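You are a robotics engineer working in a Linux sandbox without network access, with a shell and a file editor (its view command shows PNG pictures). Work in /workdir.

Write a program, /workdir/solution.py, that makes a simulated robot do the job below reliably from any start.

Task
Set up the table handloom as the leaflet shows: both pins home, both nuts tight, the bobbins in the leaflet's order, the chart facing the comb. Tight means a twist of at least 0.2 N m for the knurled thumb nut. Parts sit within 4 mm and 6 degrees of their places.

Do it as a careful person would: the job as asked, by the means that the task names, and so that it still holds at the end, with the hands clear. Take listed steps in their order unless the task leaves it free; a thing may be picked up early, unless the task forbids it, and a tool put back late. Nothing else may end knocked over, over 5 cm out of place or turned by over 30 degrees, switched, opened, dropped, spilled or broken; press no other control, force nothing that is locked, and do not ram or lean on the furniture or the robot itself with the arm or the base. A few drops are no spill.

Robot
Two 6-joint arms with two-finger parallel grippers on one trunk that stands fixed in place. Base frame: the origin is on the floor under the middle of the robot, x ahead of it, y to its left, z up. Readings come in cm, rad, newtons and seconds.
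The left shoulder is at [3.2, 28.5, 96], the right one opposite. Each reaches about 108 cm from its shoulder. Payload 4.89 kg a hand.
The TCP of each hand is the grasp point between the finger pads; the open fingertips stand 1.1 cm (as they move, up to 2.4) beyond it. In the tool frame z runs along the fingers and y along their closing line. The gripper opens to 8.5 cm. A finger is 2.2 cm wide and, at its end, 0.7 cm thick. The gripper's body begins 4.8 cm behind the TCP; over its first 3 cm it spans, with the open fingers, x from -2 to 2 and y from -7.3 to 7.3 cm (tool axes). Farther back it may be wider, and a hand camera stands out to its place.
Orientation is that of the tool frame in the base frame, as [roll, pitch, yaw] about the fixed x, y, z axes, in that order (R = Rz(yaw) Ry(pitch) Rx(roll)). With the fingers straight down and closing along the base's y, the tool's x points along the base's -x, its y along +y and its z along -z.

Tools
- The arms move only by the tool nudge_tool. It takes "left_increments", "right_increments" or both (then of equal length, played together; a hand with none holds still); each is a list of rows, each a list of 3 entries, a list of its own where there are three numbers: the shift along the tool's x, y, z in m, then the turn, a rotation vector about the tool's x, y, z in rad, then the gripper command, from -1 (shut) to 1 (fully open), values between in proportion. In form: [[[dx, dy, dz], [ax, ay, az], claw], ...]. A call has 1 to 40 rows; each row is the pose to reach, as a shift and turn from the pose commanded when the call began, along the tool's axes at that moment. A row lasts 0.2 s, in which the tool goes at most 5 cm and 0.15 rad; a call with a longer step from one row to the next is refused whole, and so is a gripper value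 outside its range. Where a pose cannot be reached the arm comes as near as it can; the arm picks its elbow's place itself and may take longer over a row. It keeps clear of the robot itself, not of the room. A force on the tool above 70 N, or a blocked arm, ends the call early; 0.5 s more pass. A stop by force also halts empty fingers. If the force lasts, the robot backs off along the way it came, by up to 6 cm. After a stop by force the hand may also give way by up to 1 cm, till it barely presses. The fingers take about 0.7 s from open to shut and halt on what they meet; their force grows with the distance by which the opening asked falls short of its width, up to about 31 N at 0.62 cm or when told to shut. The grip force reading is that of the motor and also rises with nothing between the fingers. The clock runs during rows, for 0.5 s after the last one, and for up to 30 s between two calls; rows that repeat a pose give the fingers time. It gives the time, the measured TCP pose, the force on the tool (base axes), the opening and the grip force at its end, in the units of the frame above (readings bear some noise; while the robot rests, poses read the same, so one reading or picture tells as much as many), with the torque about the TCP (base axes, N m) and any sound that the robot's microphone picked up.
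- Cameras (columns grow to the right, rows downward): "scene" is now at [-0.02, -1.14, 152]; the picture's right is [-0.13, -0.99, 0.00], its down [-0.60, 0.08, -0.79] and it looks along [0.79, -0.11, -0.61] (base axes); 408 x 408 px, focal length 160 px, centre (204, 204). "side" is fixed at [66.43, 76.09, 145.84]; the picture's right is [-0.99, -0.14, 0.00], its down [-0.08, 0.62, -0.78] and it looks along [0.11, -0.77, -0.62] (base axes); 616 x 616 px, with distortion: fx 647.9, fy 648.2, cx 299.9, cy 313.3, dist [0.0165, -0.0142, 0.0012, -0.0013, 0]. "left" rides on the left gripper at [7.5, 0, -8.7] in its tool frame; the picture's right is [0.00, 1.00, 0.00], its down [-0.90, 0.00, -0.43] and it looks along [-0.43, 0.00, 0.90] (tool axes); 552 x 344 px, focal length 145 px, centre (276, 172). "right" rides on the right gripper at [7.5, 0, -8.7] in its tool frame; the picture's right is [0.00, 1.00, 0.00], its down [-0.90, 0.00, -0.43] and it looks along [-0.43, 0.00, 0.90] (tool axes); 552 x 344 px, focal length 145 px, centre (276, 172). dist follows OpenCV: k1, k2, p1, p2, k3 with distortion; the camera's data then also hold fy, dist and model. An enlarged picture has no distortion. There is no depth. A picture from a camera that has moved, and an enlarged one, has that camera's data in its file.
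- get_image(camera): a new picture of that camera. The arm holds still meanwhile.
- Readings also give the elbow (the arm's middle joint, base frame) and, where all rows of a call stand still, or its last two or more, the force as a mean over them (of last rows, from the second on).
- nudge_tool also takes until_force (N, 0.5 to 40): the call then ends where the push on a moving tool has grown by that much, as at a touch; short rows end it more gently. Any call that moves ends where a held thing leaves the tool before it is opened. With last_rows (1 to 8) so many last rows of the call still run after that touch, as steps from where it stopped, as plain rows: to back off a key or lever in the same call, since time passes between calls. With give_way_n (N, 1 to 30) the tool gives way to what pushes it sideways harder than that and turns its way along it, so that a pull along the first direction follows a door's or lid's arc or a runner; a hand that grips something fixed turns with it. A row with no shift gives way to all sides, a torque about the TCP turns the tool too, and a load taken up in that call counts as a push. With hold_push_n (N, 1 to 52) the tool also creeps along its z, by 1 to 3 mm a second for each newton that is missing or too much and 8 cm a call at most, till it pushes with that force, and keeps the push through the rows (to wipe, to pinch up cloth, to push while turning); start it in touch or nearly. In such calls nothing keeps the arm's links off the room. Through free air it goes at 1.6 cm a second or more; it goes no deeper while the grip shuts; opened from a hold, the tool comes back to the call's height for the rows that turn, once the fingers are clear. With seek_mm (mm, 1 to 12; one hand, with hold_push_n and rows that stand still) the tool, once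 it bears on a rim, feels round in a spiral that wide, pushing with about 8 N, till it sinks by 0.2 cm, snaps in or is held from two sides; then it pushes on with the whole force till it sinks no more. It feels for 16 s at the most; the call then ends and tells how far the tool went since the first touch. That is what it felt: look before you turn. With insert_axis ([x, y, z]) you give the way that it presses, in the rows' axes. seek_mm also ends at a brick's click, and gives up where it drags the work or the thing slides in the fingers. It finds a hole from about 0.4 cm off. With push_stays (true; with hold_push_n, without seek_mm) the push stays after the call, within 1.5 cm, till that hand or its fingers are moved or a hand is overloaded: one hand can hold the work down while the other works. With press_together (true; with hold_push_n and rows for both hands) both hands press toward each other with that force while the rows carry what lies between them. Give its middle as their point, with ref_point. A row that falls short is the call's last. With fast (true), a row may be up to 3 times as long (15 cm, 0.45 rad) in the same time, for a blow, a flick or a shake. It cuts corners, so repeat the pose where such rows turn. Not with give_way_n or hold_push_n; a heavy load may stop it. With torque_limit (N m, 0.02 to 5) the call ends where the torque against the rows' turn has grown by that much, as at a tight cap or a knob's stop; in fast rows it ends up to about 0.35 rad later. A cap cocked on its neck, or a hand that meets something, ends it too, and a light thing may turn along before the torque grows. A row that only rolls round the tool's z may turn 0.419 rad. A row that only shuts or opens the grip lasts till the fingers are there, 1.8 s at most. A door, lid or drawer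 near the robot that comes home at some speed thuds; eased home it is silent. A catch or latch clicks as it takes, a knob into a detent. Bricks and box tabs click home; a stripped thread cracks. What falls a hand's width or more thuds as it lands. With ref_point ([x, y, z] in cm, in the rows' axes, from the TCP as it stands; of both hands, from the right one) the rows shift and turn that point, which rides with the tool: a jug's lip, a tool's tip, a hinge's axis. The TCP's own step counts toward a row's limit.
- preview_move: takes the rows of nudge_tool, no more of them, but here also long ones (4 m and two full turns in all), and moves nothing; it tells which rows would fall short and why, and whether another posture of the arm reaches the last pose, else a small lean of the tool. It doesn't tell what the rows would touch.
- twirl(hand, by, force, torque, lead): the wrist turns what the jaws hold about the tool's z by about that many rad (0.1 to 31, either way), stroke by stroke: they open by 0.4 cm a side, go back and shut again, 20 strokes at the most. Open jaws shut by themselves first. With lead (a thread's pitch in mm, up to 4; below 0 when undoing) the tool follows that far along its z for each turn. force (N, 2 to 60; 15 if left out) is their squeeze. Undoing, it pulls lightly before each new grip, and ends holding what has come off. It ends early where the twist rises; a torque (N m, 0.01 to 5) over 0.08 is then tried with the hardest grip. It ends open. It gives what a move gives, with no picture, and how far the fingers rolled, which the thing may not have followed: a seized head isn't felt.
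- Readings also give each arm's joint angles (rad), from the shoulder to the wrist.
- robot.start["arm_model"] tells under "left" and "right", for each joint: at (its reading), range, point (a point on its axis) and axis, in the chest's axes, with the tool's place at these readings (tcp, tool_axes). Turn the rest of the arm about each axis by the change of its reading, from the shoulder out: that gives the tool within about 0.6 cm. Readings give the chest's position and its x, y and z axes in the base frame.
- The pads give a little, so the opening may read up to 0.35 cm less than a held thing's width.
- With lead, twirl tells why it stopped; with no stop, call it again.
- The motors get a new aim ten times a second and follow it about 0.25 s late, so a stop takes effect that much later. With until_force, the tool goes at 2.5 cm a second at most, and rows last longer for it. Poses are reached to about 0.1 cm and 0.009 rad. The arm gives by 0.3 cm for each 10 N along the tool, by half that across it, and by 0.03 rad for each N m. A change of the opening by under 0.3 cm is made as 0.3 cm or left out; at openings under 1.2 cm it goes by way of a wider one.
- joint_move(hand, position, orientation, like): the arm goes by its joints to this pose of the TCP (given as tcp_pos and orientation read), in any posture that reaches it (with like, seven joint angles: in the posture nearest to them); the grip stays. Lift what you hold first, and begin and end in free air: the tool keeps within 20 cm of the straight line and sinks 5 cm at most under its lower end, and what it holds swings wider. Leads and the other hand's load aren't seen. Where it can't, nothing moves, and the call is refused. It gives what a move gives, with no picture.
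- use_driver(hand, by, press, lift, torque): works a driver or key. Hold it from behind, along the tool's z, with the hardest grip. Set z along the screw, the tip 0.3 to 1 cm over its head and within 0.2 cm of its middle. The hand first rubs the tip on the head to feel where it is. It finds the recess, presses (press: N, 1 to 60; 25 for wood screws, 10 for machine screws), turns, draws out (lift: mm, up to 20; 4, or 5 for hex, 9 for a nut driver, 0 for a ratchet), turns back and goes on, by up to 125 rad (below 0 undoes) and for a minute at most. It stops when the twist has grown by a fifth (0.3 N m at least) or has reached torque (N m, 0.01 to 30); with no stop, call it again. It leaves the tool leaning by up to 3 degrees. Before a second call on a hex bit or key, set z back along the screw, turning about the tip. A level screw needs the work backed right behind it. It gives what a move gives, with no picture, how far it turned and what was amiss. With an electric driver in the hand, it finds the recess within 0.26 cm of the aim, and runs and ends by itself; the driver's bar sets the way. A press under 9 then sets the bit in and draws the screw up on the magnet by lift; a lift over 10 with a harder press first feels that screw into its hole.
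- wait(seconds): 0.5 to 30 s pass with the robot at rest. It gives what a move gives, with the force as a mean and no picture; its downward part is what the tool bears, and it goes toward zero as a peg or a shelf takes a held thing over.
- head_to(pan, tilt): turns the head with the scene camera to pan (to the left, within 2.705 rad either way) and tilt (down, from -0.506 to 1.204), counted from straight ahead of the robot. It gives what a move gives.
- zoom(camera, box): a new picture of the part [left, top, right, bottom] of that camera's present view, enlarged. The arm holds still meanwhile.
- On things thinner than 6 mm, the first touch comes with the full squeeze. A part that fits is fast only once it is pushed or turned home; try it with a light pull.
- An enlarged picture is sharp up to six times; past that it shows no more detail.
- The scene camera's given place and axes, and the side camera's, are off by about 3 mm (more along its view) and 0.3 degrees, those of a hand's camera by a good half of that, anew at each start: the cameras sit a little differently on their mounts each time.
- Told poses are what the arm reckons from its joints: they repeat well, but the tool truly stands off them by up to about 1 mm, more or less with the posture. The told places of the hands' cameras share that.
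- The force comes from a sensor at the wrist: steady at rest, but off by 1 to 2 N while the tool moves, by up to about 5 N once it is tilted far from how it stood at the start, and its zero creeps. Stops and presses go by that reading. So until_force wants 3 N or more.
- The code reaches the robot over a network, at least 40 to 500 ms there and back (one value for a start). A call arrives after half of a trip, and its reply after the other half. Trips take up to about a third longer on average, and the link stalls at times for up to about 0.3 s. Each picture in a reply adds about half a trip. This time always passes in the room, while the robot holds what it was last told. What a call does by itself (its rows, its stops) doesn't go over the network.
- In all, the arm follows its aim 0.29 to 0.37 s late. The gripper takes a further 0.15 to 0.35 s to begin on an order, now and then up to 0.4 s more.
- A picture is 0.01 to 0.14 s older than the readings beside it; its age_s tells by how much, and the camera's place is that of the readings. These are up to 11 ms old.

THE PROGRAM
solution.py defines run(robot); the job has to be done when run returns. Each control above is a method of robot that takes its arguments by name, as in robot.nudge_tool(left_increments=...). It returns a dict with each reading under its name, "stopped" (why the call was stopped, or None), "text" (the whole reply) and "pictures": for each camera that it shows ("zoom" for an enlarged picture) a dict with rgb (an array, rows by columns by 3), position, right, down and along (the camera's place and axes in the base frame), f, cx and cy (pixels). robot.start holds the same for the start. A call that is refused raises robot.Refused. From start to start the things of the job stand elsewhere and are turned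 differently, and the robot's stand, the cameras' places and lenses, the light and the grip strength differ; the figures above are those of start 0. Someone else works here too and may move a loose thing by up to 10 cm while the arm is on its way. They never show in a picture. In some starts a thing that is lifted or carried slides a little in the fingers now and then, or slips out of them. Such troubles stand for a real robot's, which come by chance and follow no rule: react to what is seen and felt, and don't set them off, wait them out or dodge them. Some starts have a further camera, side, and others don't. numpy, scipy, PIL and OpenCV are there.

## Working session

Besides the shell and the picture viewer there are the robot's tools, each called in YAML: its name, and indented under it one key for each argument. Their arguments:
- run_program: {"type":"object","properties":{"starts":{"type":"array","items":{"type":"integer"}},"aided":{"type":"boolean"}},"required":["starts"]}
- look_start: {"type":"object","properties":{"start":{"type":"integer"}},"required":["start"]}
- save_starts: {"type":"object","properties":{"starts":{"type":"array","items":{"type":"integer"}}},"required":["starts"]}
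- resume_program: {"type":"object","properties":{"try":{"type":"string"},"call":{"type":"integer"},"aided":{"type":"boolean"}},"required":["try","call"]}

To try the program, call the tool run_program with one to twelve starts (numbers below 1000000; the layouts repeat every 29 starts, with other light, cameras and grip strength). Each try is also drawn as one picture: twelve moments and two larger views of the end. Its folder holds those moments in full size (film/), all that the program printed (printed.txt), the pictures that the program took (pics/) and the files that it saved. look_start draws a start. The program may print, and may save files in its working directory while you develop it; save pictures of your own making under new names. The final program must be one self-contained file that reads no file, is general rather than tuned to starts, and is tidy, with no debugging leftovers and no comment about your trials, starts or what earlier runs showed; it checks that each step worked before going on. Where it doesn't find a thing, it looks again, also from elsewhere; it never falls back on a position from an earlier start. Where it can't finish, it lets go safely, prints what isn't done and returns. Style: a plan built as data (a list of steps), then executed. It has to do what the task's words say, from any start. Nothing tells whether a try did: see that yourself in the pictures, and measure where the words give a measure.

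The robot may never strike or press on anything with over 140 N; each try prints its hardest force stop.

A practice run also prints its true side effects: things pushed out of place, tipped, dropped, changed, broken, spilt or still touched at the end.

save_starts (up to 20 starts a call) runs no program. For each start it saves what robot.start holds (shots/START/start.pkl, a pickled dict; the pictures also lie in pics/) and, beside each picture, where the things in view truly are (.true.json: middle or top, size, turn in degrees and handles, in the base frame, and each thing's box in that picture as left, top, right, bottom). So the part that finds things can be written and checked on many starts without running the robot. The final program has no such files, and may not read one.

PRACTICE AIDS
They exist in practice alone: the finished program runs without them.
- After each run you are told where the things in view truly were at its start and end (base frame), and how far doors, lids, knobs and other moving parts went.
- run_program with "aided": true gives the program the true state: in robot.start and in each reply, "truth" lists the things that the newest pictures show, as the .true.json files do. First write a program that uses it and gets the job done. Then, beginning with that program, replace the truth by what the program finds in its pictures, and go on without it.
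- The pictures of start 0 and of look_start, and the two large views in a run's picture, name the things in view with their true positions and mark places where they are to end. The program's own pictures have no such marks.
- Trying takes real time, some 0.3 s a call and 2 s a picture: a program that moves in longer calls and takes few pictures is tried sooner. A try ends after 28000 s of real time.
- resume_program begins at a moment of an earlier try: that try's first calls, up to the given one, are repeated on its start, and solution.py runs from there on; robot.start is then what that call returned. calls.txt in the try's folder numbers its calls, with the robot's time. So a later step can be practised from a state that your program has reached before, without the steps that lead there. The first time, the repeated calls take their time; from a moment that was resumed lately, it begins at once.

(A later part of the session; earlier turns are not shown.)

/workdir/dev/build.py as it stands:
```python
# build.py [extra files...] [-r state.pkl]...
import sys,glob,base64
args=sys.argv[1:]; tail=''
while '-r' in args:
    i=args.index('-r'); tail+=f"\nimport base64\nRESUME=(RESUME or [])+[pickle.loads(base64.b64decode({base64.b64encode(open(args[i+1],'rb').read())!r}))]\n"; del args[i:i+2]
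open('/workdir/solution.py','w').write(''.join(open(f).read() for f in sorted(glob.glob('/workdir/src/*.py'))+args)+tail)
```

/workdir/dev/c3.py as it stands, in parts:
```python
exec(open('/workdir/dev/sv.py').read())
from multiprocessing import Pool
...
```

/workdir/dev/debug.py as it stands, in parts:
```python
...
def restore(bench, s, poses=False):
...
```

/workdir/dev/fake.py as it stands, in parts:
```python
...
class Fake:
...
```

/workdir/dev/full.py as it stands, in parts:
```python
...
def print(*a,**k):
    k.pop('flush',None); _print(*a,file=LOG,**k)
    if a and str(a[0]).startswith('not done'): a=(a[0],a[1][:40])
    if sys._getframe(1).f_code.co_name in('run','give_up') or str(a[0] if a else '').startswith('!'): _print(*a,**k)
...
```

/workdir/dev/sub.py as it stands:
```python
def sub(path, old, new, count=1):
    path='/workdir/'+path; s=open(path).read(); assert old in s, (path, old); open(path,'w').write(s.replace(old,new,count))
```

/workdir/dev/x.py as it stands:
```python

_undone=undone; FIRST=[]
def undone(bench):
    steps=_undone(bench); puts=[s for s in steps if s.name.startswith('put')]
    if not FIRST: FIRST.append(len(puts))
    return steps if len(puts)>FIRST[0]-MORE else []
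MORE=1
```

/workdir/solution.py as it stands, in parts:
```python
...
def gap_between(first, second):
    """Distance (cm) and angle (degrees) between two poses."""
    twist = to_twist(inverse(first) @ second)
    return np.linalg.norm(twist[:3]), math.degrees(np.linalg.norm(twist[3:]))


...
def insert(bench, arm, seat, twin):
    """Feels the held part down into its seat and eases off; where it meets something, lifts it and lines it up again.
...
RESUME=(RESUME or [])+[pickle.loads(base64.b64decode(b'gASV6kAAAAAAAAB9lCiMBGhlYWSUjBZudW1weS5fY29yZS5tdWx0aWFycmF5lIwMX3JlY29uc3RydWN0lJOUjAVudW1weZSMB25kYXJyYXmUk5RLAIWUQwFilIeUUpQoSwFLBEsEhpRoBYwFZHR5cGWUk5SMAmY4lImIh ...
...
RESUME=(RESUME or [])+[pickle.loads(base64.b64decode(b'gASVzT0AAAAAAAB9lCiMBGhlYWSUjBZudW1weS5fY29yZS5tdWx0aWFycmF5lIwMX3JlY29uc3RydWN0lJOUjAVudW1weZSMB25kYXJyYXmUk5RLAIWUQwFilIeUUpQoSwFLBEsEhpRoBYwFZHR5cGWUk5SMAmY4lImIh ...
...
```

resume_program:
  try: "033_start422"
  call: 152

```text
start 422: the program crashed; ended at 223 s after 3 calls; force stops 0; side effects: none; picture: runs/034_start422/film.png
truly, at the start (base frame, cm): loom base middle [86.7, -8.9, 76.6], turned -94.0 degrees; locking pin middle [68.0, 30.0, 75.4], turned 0.0 degrees; loom upright middle [90.5, 19.0, 85.7], turned -90.0 degrees; locking pin middle [68.0, 16.5, 75.4], turned 0.0 degrees; loom upright middle [90.5, 32.0, 85.7], turned -90.0 degrees; warp beam middle [78.1, -35.7, 76.7], turned 1.0 degrees; warp beam middle [78.2, -40.7, 76.7], turned 1.0 degrees; head rail middle [78.0, -29.7, 77.4], turned 1.0 degrees; heddle rod middle [78.3, -49.2, 76.1], turned 1.0 degrees; red wool bobbin middle [74.3, 21.3, 76.4], turned -90.0 degrees; blue wool bobbin middle [74.3, 16.9, 76.4], turned -90.0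 degrees; yellow wool bobbin middle [74.3, 30.1, 76.4], turned -90.0 degrees; cream wool bobbin middle [74.3, 34.5, 76.4], turned -90.0 degrees; green wool bobbin middle [74.3, 12.5, 76.4], turned -90.0 degrees; black wool bobbin middle [74.3, 25.7, 76.4], turned -90.0 degrees; carpet chart middle [82.0, 29.5, 79.6], turned -90.0 degrees
truly, at the end (base frame, cm): loom base middle [82.2, -6.9, 76.6], turned -85.0 degrees; locking pin middle [82.1, -17.4, 77.3], turned -86.0 degrees; loom upright middle [81.3, 3.5, 86.9], turned -85.0 degrees; locking pin middle [80.4, 3.4, 77.3], turned -85.0 degrees; loom upright middle [83.0, -17.4, 86.9], turned -85.0 degrees; warp beam middle [78.1, -35.7, 76.7], turned 1.0 degrees; warp beam middle [78.2, -40.7, 76.7], turned 1.0 degrees; head rail middle [78.0, -29.7, 77.4], turned 1.0 degrees; heddle rod middle [78.3, -49.2, 76.1], turned 1.0 degrees; red wool bobbin middle [74.3, 21.3, 76.4], turned -90.0 degrees; blue wool bobbin middle [74.3, 16.9, 76.4], turned -90.0 degrees; yellow wool bobbin middle [74.3, 30.1, 76.4], turned -90.0 degrees; cream wool bobbin middle [74.3, 34.5, 76.4], turned -90.0 degrees; green wool bobbin middle [74.3, 12.5, 76.4], turned -90.0 degrees; black wool bobbin middle [74.3, 25.7, 76.4], turned -90.0 degrees; carpet chart middle [82.0, 29.5, 79.6], turned -90.0 degrees
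Traceback (most recent call last):
  File "solution.py", line 2299, in run
    robot=Counted(robot); _run(robot); pickle.dump(snapshot(BENCH[0]),open(f'state_{robot.n}.pkl','wb')); print(f'end call {robot.n} t{NOW[0]} cpu{time.process_time():.0f}')
                          ~~~~^^^^^^^
  File "solution.py", line 2111, in run
    bench, setbacks = Bench(robot), Counter()
                      ~~~~~^^^^^^^
  File "solution.py", line 2246, in _bi3
    if RESUME: restore(self,RESUME)
               ~~~~~~~^^^^^^^^^^^^^
  File "solution.py", line 2211, in restore
    bench.things = [Body(np.eye(4), ASTRAY, KINDS[d['kind']].shape if d['kind'] else other_shape(d['name']), d['name'], KINDS.get(d['kind'])) for d in s['things']]
                                                                                                                                                       ~^^^^^^^^^^
TypeError: list indices must be integers or slices, not str
```

```bash
cd /workdir && python3 - <<'E'
import sys; sys.path.insert(0,'/workdir/dev')
from sub import sub
sub('dev/full.py',"if RESUME: restore(self,RESUME)","if RESUME: restore(self,min(RESUME,key=lambda s:sum(gap_between(a.pose,d['pose'])[0] for a,d in zip(self.arms,s['arms']))))")
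E
python3 dev/build.py dev/debug.py dev/full.py dev/x.py -r runs/033_start422/state_152.pkl -r runs/033_start424/state_262.pkl -r runs/033_start425/state_52.pkl && cd /tmp && python3 -c "
import runpy,sys; sys.path.insert(0,'/workdir/dev'); from fake import Fake
g=runpy.run_path('/workdir/solution.py'); b=g['Bench'](Fake(3)); print(len(b.things))"
```

```text
23
```

resume_program:
  try: "033_start422"
  call: 152

```text
start 422: the program ran to its end; ended at 884 s after 236 calls; force stops 0; side effects: none; picture: runs/035_start422/film.png
truly, at the start (base frame, cm): loom base middle [86.7, -8.9, 76.6], turned -94.0 degrees; locking pin middle [68.0, 30.0, 75.4], turned 0.0 degrees; loom upright middle [90.5, 19.0, 85.7], turned -90.0 degrees; locking pin middle [68.0, 16.5, 75.4], turned 0.0 degrees; loom upright middle [90.5, 32.0, 85.7], turned -90.0 degrees; warp beam middle [78.1, -35.7, 76.7], turned 1.0 degrees; warp beam middle [78.2, -40.7, 76.7], turned 1.0 degrees; head rail middle [78.0, -29.7, 77.4], turned 1.0 degrees; heddle rod middle [78.3, -49.2, 76.1], turned 1.0 degrees; red wool bobbin middle [74.3, 21.3, 76.4], turned -90.0 degrees; blue wool bobbin middle [74.3, 16.9, 76.4], turned -90.0 degrees; yellow wool bobbin middle [74.3, 30.1, 76.4], turned -90.0 degrees; cream wool bobbin middle [74.3, 34.5, 76.4], turned -90.0 degrees; green wool bobbin middle [74.3, 12.5, 76.4], turned -90.0 degrees; black wool bobbin middle [74.3, 25.7, 76.4], turned -90.0 degrees; carpet chart middle [82.0, 29.5, 79.6], turned -90.0 degrees
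truly, at the end (base frame, cm): loom base middle [82.4, -7.0, 76.6], turned -86.0 degrees; locking pin middle [82.2, -17.5, 77.3], turned -86.0 degrees; loom upright middle [81.6, 3.5, 86.9], turned -86.0 degrees; locking pin middle [80.6, 3.4, 77.3], turned -86.0 degrees; loom upright middle [83.1, -17.4, 86.9], turned -86.0 degrees; warp beam middle [78.1, -35.7, 76.7], turned 1.0 degrees; warp beam middle [78.2, -40.7, 76.7], turned 1.0 degrees; head rail middle [78.0, -29.7, 77.4], turned 1.0 degrees; heddle rod middle [78.3, -49.2, 76.1], turned 1.0 degrees; red wool bobbin middle [74.3, 21.3, 76.4], turned -90.0 degrees; blue wool bobbin middle [74.3, 16.9, 76.4], turned -90.0 degrees; yellow wool bobbin middle [74.3, 30.1, 76.4], turned -90.0 degrees; cream wool bobbin middle [74.3, 34.5, 76.4], turned -90.0 degrees; green wool bobbin middle [74.3, 12.5, 76.4], turned -90.0 degrees; black wool bobbin middle [74.3, 25.6, 76.4], turned -90.0 degrees; carpet chart middle [82.0, 29.5, 79.6], turned -90.0 degrees
! lost comb 0.76/6.2 at [78.37 13.11 87.93]
[call 19-63 t428] put the comb in place: no grip takes the comb to its seat
[call 79-116 t626] put the comb in place: no grip takes the comb to its seat
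[call 132-171 t719] put the comb in place: no grip takes the comb to its seat
[call 187-187 t756] put the comb in place: no grip takes the comb to its seat
[call 201-201 t756] put the comb in place: no grip takes the comb to its seat
[call 215-215 t756] put the comb in place: no grip takes the comb to its seat
not done: put the comb in place; put the chart in 
end call 236 t883.9 cpu716
```

resume_program:
  try: "033_start424"
  call: 262

```text
start 424: the program ran to its end; ended at 579 s after 46 calls; force stops 0; side effects: none; picture: runs/036_start424/film.png
truly, at the start (base frame, cm): loom base middle [79.0, -2.2, 76.6], turned -80.0 degrees; locking pin middle [63.3, 35.5, 75.4], turned -3.0 degrees; loom upright middle [85.3, 23.5, 85.7], turned -93.0 degrees; locking pin middle [62.7, 22.0, 75.4], turned -3.0 degrees; loom upright middle [85.8, 36.5, 85.7], turned -93.0 degrees; warp beam middle [74.5, -29.0, 76.7], turned 0.0 degrees; warp beam middle [74.5, -34.0, 76.7], turned 0.0 degrees; head rail middle [80.5, -22.1, 77.4], turned -5.0 degrees; heddle rod middle [74.5, -42.5, 76.1], turned 0.0 degrees; red wool bobbin middle [69.2, 26.5, 76.4], turned -93.0 degrees; blue wool bobbin middle [69.0, 22.2, 76.4], turned -93.0 degrees; yellow wool bobbin middle [69.6, 35.3, 76.4], turned -93.0 degrees; cream wool bobbin middle [69.8, 39.7, 76.4], turned -93.0 degrees; green wool bobbin middle [68.8, 17.8, 76.4], turned -93.0 degrees; black wool bobbin middle [69.4, 30.9, 76.4], turned -93.0 degrees; carpet chart middle [77.2, 34.4, 79.6], turned -93.0 degrees
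truly, at the end (base frame, cm): loom base middle [79.2, -2.2, 76.6], turned -80.0 degrees; locking pin middle [76.5, 8.0, 77.3], turned -80.0 degrees; loom upright middle [81.0, -12.5, 86.9], turned -80.0 degrees; locking pin middle [80.0, -12.6, 77.3], turned -80.0 degrees; loom upright middle [77.4, 8.1, 86.9], turned -80.0 degrees; warp beam middle [74.5, -29.0, 76.7], turned 0.0 degrees; warp beam middle [74.5, -34.0, 76.7], turned 0.0 degrees; head rail middle [80.5, -22.1, 77.4], turned -5.0 degrees; heddle rod middle [74.5, -42.5, 76.1], turned 0.0 degrees; red wool bobbin middle [69.2, 26.5, 76.4], turned -93.0 degrees; blue wool bobbin middle [69.0, 22.2, 76.4], turned -93.0 degrees; yellow wool bobbin middle [69.6, 35.3, 76.4], turned -93.0 degrees; cream wool bobbin middle [69.8, 39.7, 76.4], turned -93.0 degrees; green wool bobbin middle [68.8, 17.8, 76.4], turned -93.0 degrees; black wool bobbin middle [69.4, 30.9, 76.4], turned -93.0 degrees; carpet chart middle [77.2, 34.4, 79.6], turned -93.0 degrees
the loom is set up
end call 46 t578.5 cpu96
```

resume_program:
  try: "033_start425"
  call: 52

```text
start 425: the program ran to its end; ended at 207 s after 53 calls; force stops 0; side effects: none; picture: runs/037_start425/film.png
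truly, at the start (base frame, cm): loom base middle [85.3, -1.6, 76.6], turned -90.0 degrees; locking pin middle [74.3, 34.9, 75.4], turned -3.0 degrees; loom upright middle [96.3, 22.9, 85.7], turned -93.0 degrees; locking pin middle [73.7, 21.4, 75.4], turned -3.0 degrees; loom upright middle [96.9, 35.8, 85.7], turned -93.0 degrees; warp beam middle [85.6, -27.7, 76.7], turned -1.0 degrees; warp beam middle [85.5, -32.7, 76.7], turned -1.0 degrees; head rail middle [85.7, -21.7, 77.4], turned -1.0 degrees; heddle rod middle [82.1, -48.1, 74.9], turned -177.0 degrees; red wool bobbin middle [80.2, 25.9, 76.4], turned -93.0 degrees; blue wool bobbin middle [80.0, 21.5, 76.4], turned -93.0 degrees; yellow wool bobbin middle [80.6, 34.7, 76.4], turned -93.0 degrees; cream wool bobbin middle [80.8, 39.1, 76.4], turned -93.0 degrees; green wool bobbin middle [79.8, 17.1, 76.4], turned -93.0 degrees; black wool bobbin middle [80.4, 30.3, 76.4], turned -93.0 degrees; carpet chart middle [88.3, 33.7, 79.6], turned -93.0 degrees
truly, at the end (base frame, cm): loom base middle [83.4, -0.9, 76.6], turned -89.0 degrees; locking pin middle [74.3, 34.9, 75.4], turned -3.0 degrees; loom upright middle [76.7, 12.3, 77.8], turned -81.0 degrees; locking pin middle [72.8, 21.6, 75.3], turned 10.0 degrees; loom upright middle [83.3, 9.5, 86.9], turned -89.0 degrees; warp beam middle [85.6, -27.7, 76.7], turned -1.0 degrees; warp beam middle [85.5, -32.7, 76.7], turned -1.0 degrees; head rail middle [85.7, -21.7, 77.4], turned -1.0 degrees; heddle rod middle [82.1, -48.1, 74.9], turned -177.0 degrees; red wool bobbin middle [80.2, 25.9, 76.4], turned -93.0 degrees; blue wool bobbin middle [80.1, 21.5, 76.4], turned -92.0 degrees; yellow wool bobbin middle [80.6, 34.7, 76.4], turned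 -93.0 degrees; cream wool bobbin middle [80.8, 39.1, 76.4], turned -93.0 degrees; green wool bobbin middle [77.1, 21.3, 75.7], turned -142.0 degrees; black wool bobbin middle [80.4, 30.3, 76.4], turned -93.0 degrees; carpet chart middle [88.3, 33.7, 79.6], turned -93.0 degrees
! lost upright 0.56/7.1 at [88.08 11.68 97.16]
! lost bobbin 0.16/7.9 at [79.57 16.63 76.41]
the loom is set up
end call 53 t205.1 cpu167
```

```bash
cd /workdir && dev/L 035_start422 "== put the comb" 48 170; cat dev/d4.py | head -50
```

```text
== put the comb in place call 19 t227.9 cpu77
 > close_in t262.1 left
  fit1 comb 0.78/2.0 d[ 0.01 -0.17 -0.01][-1.   0.6  0.1]
  t272.6 left -> [78.25  7.95 78.14][-179.7   23.3   85.6] err[ 0.06  0.01 -0.02] F[0.1, 1.2, 1.8] gap2.99 
 > find_in_hand t276.7 left
  find_in_hand comb None support 0.66 moved [-0.02  0.16 -0.  ] 1.0deg [0.66 0.69 0.68 0.37 0.33]
  pic2
  weight comb 1.0
 > lay_down t276.7 left
 > hand_over t276.7 left
 > lay_down t276.7 left
 > lay_down t276.7 left
 > set_down t276.7 left
  t292.1 left -> [78.35  7.82 77.98][-179.5   24.2   86.3] err[ 0.01 -0.    3.05] F[-1.5, 1.7, 1.3] gap1.59 stopped in row 4 (left hand): the force on the tool changed by
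 > lay_down t292.9 left
 > hand_over t292.9 left
 > lay_down t292.9 left
 > lay_down t292.9 left
 > set_down t292.9 left
  t305.0 left -> [78.35  7.82 77.98][-179.5   24.2   86.3] err[-0.03  0.05  3.  ] F[-0.5, 0.7, 0.7] gap1.59 stopped in row 3 (left hand): the force on the tool changed by
 > lay_down t305.8 left
 > hand_over t305.8 left
 > lay_down t305.8 left
 > lay_down t305.8 left
 > set_down t305.8 left
  t317.8 left -> [78.35  7.82 77.98][-179.5   24.2   86.3] err[ 0.   -0.04  3.1 ] F[-0.3, 1.0, 1.1] gap1.59 stopped in row 3 (left hand): the force on the tool changed by
 > lay_down t318.6 left
 > hand_over t318.6 left
 > lay_down t318.6 left
 > lay_down t318.6 left
 > set_down t318.6 left
  t330.9 left -> [78.35  7.82 77.98][-179.5   24.2   86.3] err[ 0.05 -0.02  3.07] F[0.2, 0.9, 0.9] gap1.59 stopped in row 4 (left hand): the force on the tool changed by 
 > lay_down t331.8 left
 > hand_over t331.8 left
 > lay_down t331.8 left
 > lay_down t331.8 left
 > set_down t331.8 left
  t343.9 left -> [78.35  7.82 77.98][-179.5   24.2   86.3] err[0.   0.04 2.96] F[-0.1, 0.5, 0.6] gap1.59 stopped in row 4 (left hand): the force on the tool changed by as
 > lay_down t344.7 left
 > hand_over t344.7 left
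 > lay_down t344.7 left
 > lay_down t344.7 left
 > set_down t344.7 left
  t357.8 left -> [78.35  7.82 77.98][-179.5   24.2   86.3] err[-0.05  0.05  0.18] F[-0.6, 0.8, 4.1] gap1.59 
 > close_in t361.7 left
  fit3 comb 0.81/2.0 d[-0.06 -0.11  0.05][ 0.6 -0.2  0.3]
  t369.1 left -> [78.25  7.83 78.17][180.   22.7  86. ] err[ 0.01  0.05 -0.02] F[0.1, 1.0, 1.7] gap3.04 
 > find_in_hand t373.2 left
# toppled parts at random places: d4.py kindname n
import sys; args=sys.argv[1:]; sys.argv=sys.argv[:1]
exec(open('/workdir/dev/d3.py').read())
def why(*a): pass
rng=np.random.default_rng(int(args[1]))
for name in args[0].split(','):
  for trial in range(int(args[2])):
    s=int(rng.choice([0,3,5,6,7,8,10,11,12,14])); f=Fake(s); bench=Bench(f); seed(bench,s); f.width=lambda h:bench.arms[h=='right'].grasp
    for a in bench.arms: a.hand.local=shift(78,27*a.side,110)@tool_axes(0,10); f.r[a.name+'_tcp_pos']=a.pose[:3,3]; f.r[a.name+'_orientation']=Rotation.from_matrix(a.pose[:3,:3]).as_euler('xyz')
    bench.achieved.add('surveyed'); kind=KINDS[name.strip('!')]; seats=FRAME+NUTS+BOBBINS; first=[x for x in seats if x.kind is kind][int(rng.integers(2))*-1]
    for seat in seats[:seats.index(first)]:
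        p=(bench.spare(seat.kind) if seat.peg is None else bobbin_for(bench,seat.peg))[0]; p.put(seat_pose(bench,seat),ON_LOOM,bench.base); bench.loom[seat.name]=p
    part=(bench.spare(kind) if first.peg is None else bobbin_for(bench,first.peg))[0]; at=part.middle.copy(); tray=bench.all(HOLDER)[0]
    while True:
        rest=turn(X,180) if '!' in name else kind.rests[-1 if rng.random()<.5 or len(kind.rests)<2 else 1]; p=ways_to_lie(kind,[rest],[rng.uniform(0,360)],1)[0]; xy=at[:2]+rng.uniform(-10,10,2)
        p=shift(*xy,74)@p
        if bench.room([(kind.shape,p)],[(tray.shape,tray.pose)],0.0)<-0.01: p=shift(z=.62)@p
        if bench.room([(kind.shape,p)],[(t.shape,t.pose) for t in bench.things if t is not part],0.0)>=-0.01: break
    part.put(p,ASTRAY); print('==',name,s,show(p),flush=True); t=time.process_time()
    for o in bench.spare(kind):
        if o is not part and first.peg is None: o.kind=o.kind._replace(name='x')
    try: install(first,bench); print('\n   ok',round(time.process_time()-t),flush=True)
    except Trouble as e: print('\n   TROUBLE',e,round(time.process_time()-t),flush=True)
```

```bash
cd /workdir; ls; wc -l src/*.py; ls dev; ls runs | tail -20
```

```text
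bak
dev
log.txt
old
pics
runs
shots
solution.py
src
start0
v
   206 src/a_geometry.py
   246 src/b_parts.py
   326 src/c_vision.py
   145 src/d_arm.py
   222 src/e_bench.py
   328 src/f_survey.py
   281 src/g_handling.py
   250 src/h_seats.py
   119 src/i_plan.py
  2123 total
L
base.py
build.py
c1.py
c2.py
c3.py
collect1.py
collect2.py
d2.py
d3.py
d4.py
d5.py
d6.py
debug.py
drop.py
dry.py
exp1.py
exp2.py
exp3.py
fake.py
full.py
geo.py
h1.py
h2.py
l5.pkl
lib.py
mont.py
n1.py
n2.py
n3.py
n4.py
probe2.py
probe_lib.py
r1.py
r5.pkl
s1.py
s2.py
s3.py
s4.py
s5.py
s6.py
s7.py
s8.py
s9.py
st.py
stub0.py
sub.py
summ.py
summ.txt
sv.py
t1.py
t2.py
t3.py
t4.py
t5.py
t6.py
t7.py
t8.py
t9.py
upto.py
v.py
x.py
032_start416
032_start417
032_start418
032_start419
032_start420
032_start421
033_start422
033_start423
033_start424
033_start425
033_start426
033_start427
033_start428
033_start429
033_start430
033_start431
034_start422
035_start422
036_start424
037_start425
```

```bash
cd /workdir; cat src/g_handling.py
```

```text
# ---------------------------------------------------------------- taking, regrasping and leaving parts

HEAVIEST = 3.0


def resting(bench, part, opening=OPENING):
    return Stop(bench, part, part.pose, part.way_in, opening)


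def holds(arms, grips):
    return list(itertools.product(arms, grips))


def let_go(arm, opening=OPENING):
    """Opens the fingers and draws the hand back; the part is then taken to stay where it is."""
    part, arm.load = arm.load, None
    if part:
        part.put(part.pose, astray(part.kind))
    arm.set_gap(max(arm.gap, arm.grasp) + opening)
    arm.move([arm.pose @ BACK_OFF, stand_off(arm, arm.pose)], pace=1.5)


def close_in(bench, arm, grip, source):
    """Looks at the part from near by, then shuts the fingers on it; gives its pose between them."""
    part, expected = source.part, source.part.pose
    hold = inverse(source.pose) @ source.best(arm, grip)[1] @ grip.pose
    bench.tried.append(expected @ hold)
    if arm.gap > grip.width + source.opening + 1:
        arm.set_gap(grip.width + source.opening)
    bench.travel(arm, stand_off(arm, expected @ hold))
    arm.set_gap(grip.width + source.opening)
    views = bench.look(arm, [extent(part, 1.5)])
    adjust([part], [part], views, bench.things)
    if part.support < DOUBTFUL or misplacement(part.kind, part.pose, expected) > 1.5:
        raise Trouble(f'the {part.name} is not where it was')
    if turn_right_way(bench, part, views):
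        part.elusive = False
        raise Trouble(f'the {part.name} lies the other way round')
    tool, arm.grasp, arm.tare = part.pose @ hold, grip.width, arm.lift
    arm.move([tool @ BACK_OFF])
    arm.move([tool @ shift(z=grip.press)], pace=0.5, until_force=5)
    if gap_between(arm.pose, tool)[0] > 0.3 + grip.press:
        arm.move([tool @ BACK_OFF, stand_off(arm, tool)], pace=1.5)
        raise Trouble(f'the fingers met something on the way to the {part.name}')
    miss = to_twist(inverse(arm.pose) @ tool) * (1, 0, 1, 0, 1, 0)
    arm.set_gap(0)
    if abs(arm.gap - grip.width) > 0.35 or arm.gap < 0.4 * grip.width:
        let_go(arm)
        raise Trouble(f'the fingers missed the {part.name}')
    return arm.pose @ from_twist(miss) @ inverse(grip.pose)


def take_over(arm, part, pose):
    part.put(pose, ROLLED if part.kind is COMB else IN_HAND, arm.hand, carry(inverse(pose) @ arm.pose, 1.5 * Z))
    arm.load, arm.grasp = part, arm.gap


def find_in_hand(bench, arm, views, thorough=False):
    """Fits the held part anew, for it may have slid down between the fingers or, after a knock, tipped there."""
    part, pinch = arm.load, arm.pose @ shift(z=1.5)
    before, spread = part.pose, np.maximum(SLID, ROLLED if part.kind is COMB else IN_HAND)
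    pads = carry(arm.pose, [(x, 0, fingertip(arm.gap) - z) for x in (-1, 0, 1) for z in (0.1, 1, 2, 3)])
    adjust([part], [part], views, bench.things)
    thorough = thorough or part.support < CERTAIN
    found = [(part.support + 0.04, part.support, part.pose)]
    tips = (-12, -6, 0, 6, 12) if thorough and part.shape.reach > 3 else [0]
    for drop, tip in itertools.product(np.arange(-0.7 * thorough, 3.6, 0.7), tips):
        pose = pinch @ shift(*-drop * pinch[2, :3] * (1, 0, 1)) @ turn(Y, tip) @ inverse(pinch) @ before
        if part.shape.clearance(carry(inverse(pose), pads)).min() < 0.1:
            part.put(pose, spread, arm.hand, part.pivot)
            adjust([part], [part], views, bench.things, (0.4, 0.2, 0.08, 0.04))
            found.append((part.support, part.support, part.pose))
    _, part.support, pose = max(found, key=lambda entry: entry[0])
    take_over(arm, part, pose)


def pick(bench, arm, grip, source):
    """Takes the part and lifts it clear: farther if it has slid, and not at all if it is stuck or the grip fails."""
    part = source.part
    bench.park(bench.other(arm))
    take_over(arm, part, close_in(bench, arm, grip, source))
    tool, part.origin, part.elusive = arm.pose, part.pose, False
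    arm.move([shift(*offset) @ tool for offset in source.way[::-1]], pace=1.0, rest=2)
    stuck = arm.tare - arm.lift > HEAVIEST
    if stuck or arm.gap < arm.grasp - 0.4:
        arm.move([shift(*offset) @ tool for offset in [*source.way[1:], 0 * Z]], pace=0.5, until_force=10 if stuck else 4)
        let_go(arm)
        part.put(part.origin, astray(part.kind))
        raise Trouble(f'the {part.name} ' + ('is stuck' if stuck else 'slid through the fingers'))
    bench.tried.pop()
    if np.ptp(carry(part.pose, part.shape.skin)[:, 2]) > 3:
        region, expected = np.vstack([extent(part, 1), extent(part, 1) - 2.5 * Z]), part.middle
        find_in_hand(bench, arm, bench.look(arm, [region]) + bench.watch(arm, region))
        if (sag := expected[2] - part.middle[2]) > 0.4:
            arm.move([shift(z=sag) @ arm.pose], pace=1.0)


def table_area(bench):
    """The half planes that bound the stretch of table on which the base, the trays and the leaflet stand."""
    return ConvexHull(np.vstack([extent(thing, 0)[:, :2] for thing in bench.things if thing.kind in FIXTURES])).equations


def room_for(bench, part, pose, enough):
    others = [(thing.shape, thing.pose) for thing in bench.things if part not in thing.chain()]
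    return bench.room([(part.shape, pose)], others, enough)


def has_room(bench, part, pose, margin):
    """Whether the part would stand well on the table in this pose, and clear of all else."""
    foot = carry(pose, part.shape.skin)[:, :2]
    return (np.c_[foot, np.ones(len(foot))] @ table_area(bench).T).max() < 0.5 and room_for(bench, part, pose, margin) >= margin


def fits_in_tray(bench, part, pose):
    """Whether the part would lie on the floor of the small parts' tray in this pose, and clear of all else."""
    def is_within(tray):
        foot = carry(inverse(tray.pose) @ pose, part.shape.skin)[:, :2]
        return (foot > tray.shape.low[:2] + 1.5).all() and (foot < tray.shape.high[:2] - 1.5).all()

    return any(map(is_within, bench.all(HOLDER))) and room_for(bench, part, shift(z=1.05) @ pose, 1) >= 1


def steady_rests(kind):
    return kind.rests[1:] if kind in (COMB, CHART) else kind.rests


def free_spots(bench, part, rests):
    """Stops at which the part can be laid on the table or in the tray, those near the middle first."""
    places = sorted(itertools.product(range(58, 104, 3), range(-36, 37, 3)), key=lambda at: math.dist(at, (70, 0)))
    for (x, y), pose in itertools.product(places, ways_to_lie(part.kind, rests, range(0, 360, 45), 1.0)):
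        pose = shift(x, y, TABLE_TOP) @ pose
        if fits_in_tray(bench, part, shift(z=TRAY_FLOOR) @ pose):
            yield Stop(bench, part, shift(z=TRAY_FLOOR) @ pose)
        elif has_room(bench, part, pose, 2.0):
            yield Stop(bench, part, pose)


def stages(bench, part):
    """Roomy spots by way of which a part that lies awkwardly can be righted, the better way up first."""
    for rest in steady_rests(part.kind)[:2]:
        if spots := list(itertools.islice(free_spots(bench, part, [rest]), 30)):
            yield max(spots, key=lambda spot: round(room_for(bench, part, shift(z=1.1) @ spot.pose, 5), 1))


def take_up(bench, part, goal=None):
    """Picks the part up, if any grip gets at it: best so that it can go on to the goal, or else be laid a better way up.

    Gives the hold if that serves at the goal."""
    sources, part.elusive = [resting(bench, part, opening) for opening in (OPENING, SNUG)], True
    for onward in itertools.chain([goal] if goal else [], stages(bench, part), [None]):
        for source in sources:
            if hold := best_hold(holds(bench.arms, part.kind.grips), [source, onward] if onward else [source]):
                pick(bench, *hold, source)
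                return hold if onward is goal else None
    return None


def slide(bench, part, pose):
    """Draws a part along the table to a pose near by; tells whether a hand could get at it to do so."""
    source = Stop(bench, part, part.pose, ())
    if hold := best_hold(holds(bench.arms, part.kind.tugs), [source, Stop(bench, part, pose, ())]):
        arm = hold[0]
        bench.park(bench.other(arm))
        close_in(bench, *hold, source)
        arm.move([pose @ inverse(part.pose) @ arm.pose], pace=0.5, until_force=15)
        part.put(pose, STANDING if part.kind is BASE else ON_TABLE)
        let_go(arm)
        adjust([part], [part], bench.look(arm, [extent(part, 0.5)]), bench.things, COARSE)
        if part.support < SURE:
            raise Trouble(f'the {part.name} did not follow')
    return bool(hold)


def work_free(bench, part):
    """Slides a part away from what it lies against, to where the fingers get at it."""
    poses = [shift(*carry(spin, reach * X)) @ part.pose for reach in (2.5, 4) for spin in spins(Z, 30)]
    least = room_for(bench, part, part.pose, 0) - 0.1
    for pose in sorted(poses if part.kind.tugs else [], key=lambda pose: -room_for(bench, part, shift(z=1) @ pose, 2)):
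        if (all(room_for(bench, part, blend(part.pose, pose, share), 0) > least for share in (0.3, 0.6, 1))
                and best_hold(holds(bench.arms, part.kind.grips), [Stop(bench, part, pose)])):
            return slide(bench, part, pose)
    return False


def set_down(bench, arm, spot):
    """Lowers the held part at a stop till it bears and lets it go, unless it is caught on the way; tells which."""
    part, pose = arm.load, spot.best(arm, arm.grip)[1]
    tool = pose @ arm.grip.pose
    bench.park(bench.other(arm))
    bench.travel(arm, shift(*spot.way[0]) @ tool)
    arm.move([shift(*offset) @ tool for offset in [*spot.way[1:], -0.15 * Z]], pace=0.5, until_force=4)
    if gap_between(arm.pose, tool)[0] > 0.8:
        arm.move([shift(*spot.way[0]) @ tool], pace=1.0)
        return False
    let_go(arm)
    part.put(pose, astray(part.kind))
    part.way_in = spot.way
    return True


def lay_down(bench, arm, goal=None, back=False):
    """Puts the held part on a free spot or back (that first, if so told), where it can be taken on to the goal, if any."""
    def is_reached(spot):
        return spot.best(arm, arm.grip)[0] < math.inf

    def serves(spot):
        return not goal or best_hold(holds(bench.arms, part.kind.grips), [goal, spot])

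    part = arm.load
    origin = filter(is_reached, [Stop(bench, part, part.origin, part.way_in)])
    others = itertools.islice(free_spots(bench, part, steady_rests(part.kind)), 300)
    others = itertools.islice(filter(is_reached, others), 40)
    spots = filter(serves, itertools.chain(origin, others) if back else itertools.chain(others, origin))
    return any(set_down(bench, arm, spot) for spot in itertools.islice(spots, 3))


def hand_over(bench, giver, goal):
    """Passes the held part to the other hand, if that can take it in a grip that serves at the goal."""
    part, taker = giver.load, bench.other(giver)
    for lean, yaw, roll in itertools.product((60, 90, 30), (-60, -90), (0, 90, -90, 180)):
        tool = shift(64, 0, TABLE_TOP + 26) @ tool_axes(yaw * giver.side, lean) @ turn(Z, roll)
        if giver.posture(tool) and giver.posture(stand_off(giver, tool)) and bench.route(giver, tool, 1.8):
            offer = Stop(bench, part, tool @ part.local, (), blockers=giver.limbs(tool) + giver.limbs(tool, giver.gap + OPENING))
            if hold := best_hold(holds([taker], part.kind.grips), [goal, offer]):
                bench.travel(giver, tool)
                pose = close_in(bench, *hold, offer)
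                giver.load = None
                take_over(taker, part, pose)
                let_go(giver)
                return hold
    return None


def make_room(bench, part):
    """Lays aside the nearest loose part that hems this one in."""
    def distance(other):
        return bench.room([(part.shape, part.pose)], [(other.shape, other.pose)], 5)

    neighbours = [other for kind in (BOBBIN, NUT, PIN, BEAM, ROD, RAIL) for other in bench.spare(kind) if other is not part]
    for other in sorted((other for other in neighbours if distance(other) < 5), key=distance):
        take_up(bench, other)
        if arm := bench.holder(other):
            return lay_down(bench, arm)
    return None


def free_hands(bench, keep=None):
    for arm in bench.arms:
        if arm.load not in (None, keep) and not lay_down(bench, arm, back=True):
            raise Trouble(f'there is no room to lay the {arm.load.name} down')


def regrasp(bench, arm, goal):
    """Lays the held part down or hands it over, for a better grip; gives the new hold if there is one."""
    if lay_down(bench, arm, goal):
        return None
    if hold := hand_over(bench, arm, goal):
        return hold
    for onward in [*stages(bench, arm.load), None]:
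        if lay_down(bench, arm, onward):
            break
    return None


def fetch(bench, part, goal):
    """Gets the part into a hand that can take it to the goal; gives that hand and the pose that the part will have."""
    free_hands(bench, part)
    for _ in range(12):
        if not (arm := bench.holder(part)):
            hold = take_up(bench, part, goal)
            if not (bench.holder(part) or work_free(bench, part) or make_room(bench, part)):
                raise Trouble(f'no grip gets at the {part.name}')
        elif goal.best(arm, arm.grip)[0] < math.inf:
            hold = (arm, arm.grip)
        else:
            hold = regrasp(bench, arm, goal)
        if hold:
            return hold[0], goal.best(*hold)[1]
    raise Trouble(f'no grip takes the {part.name} to its seat')
```

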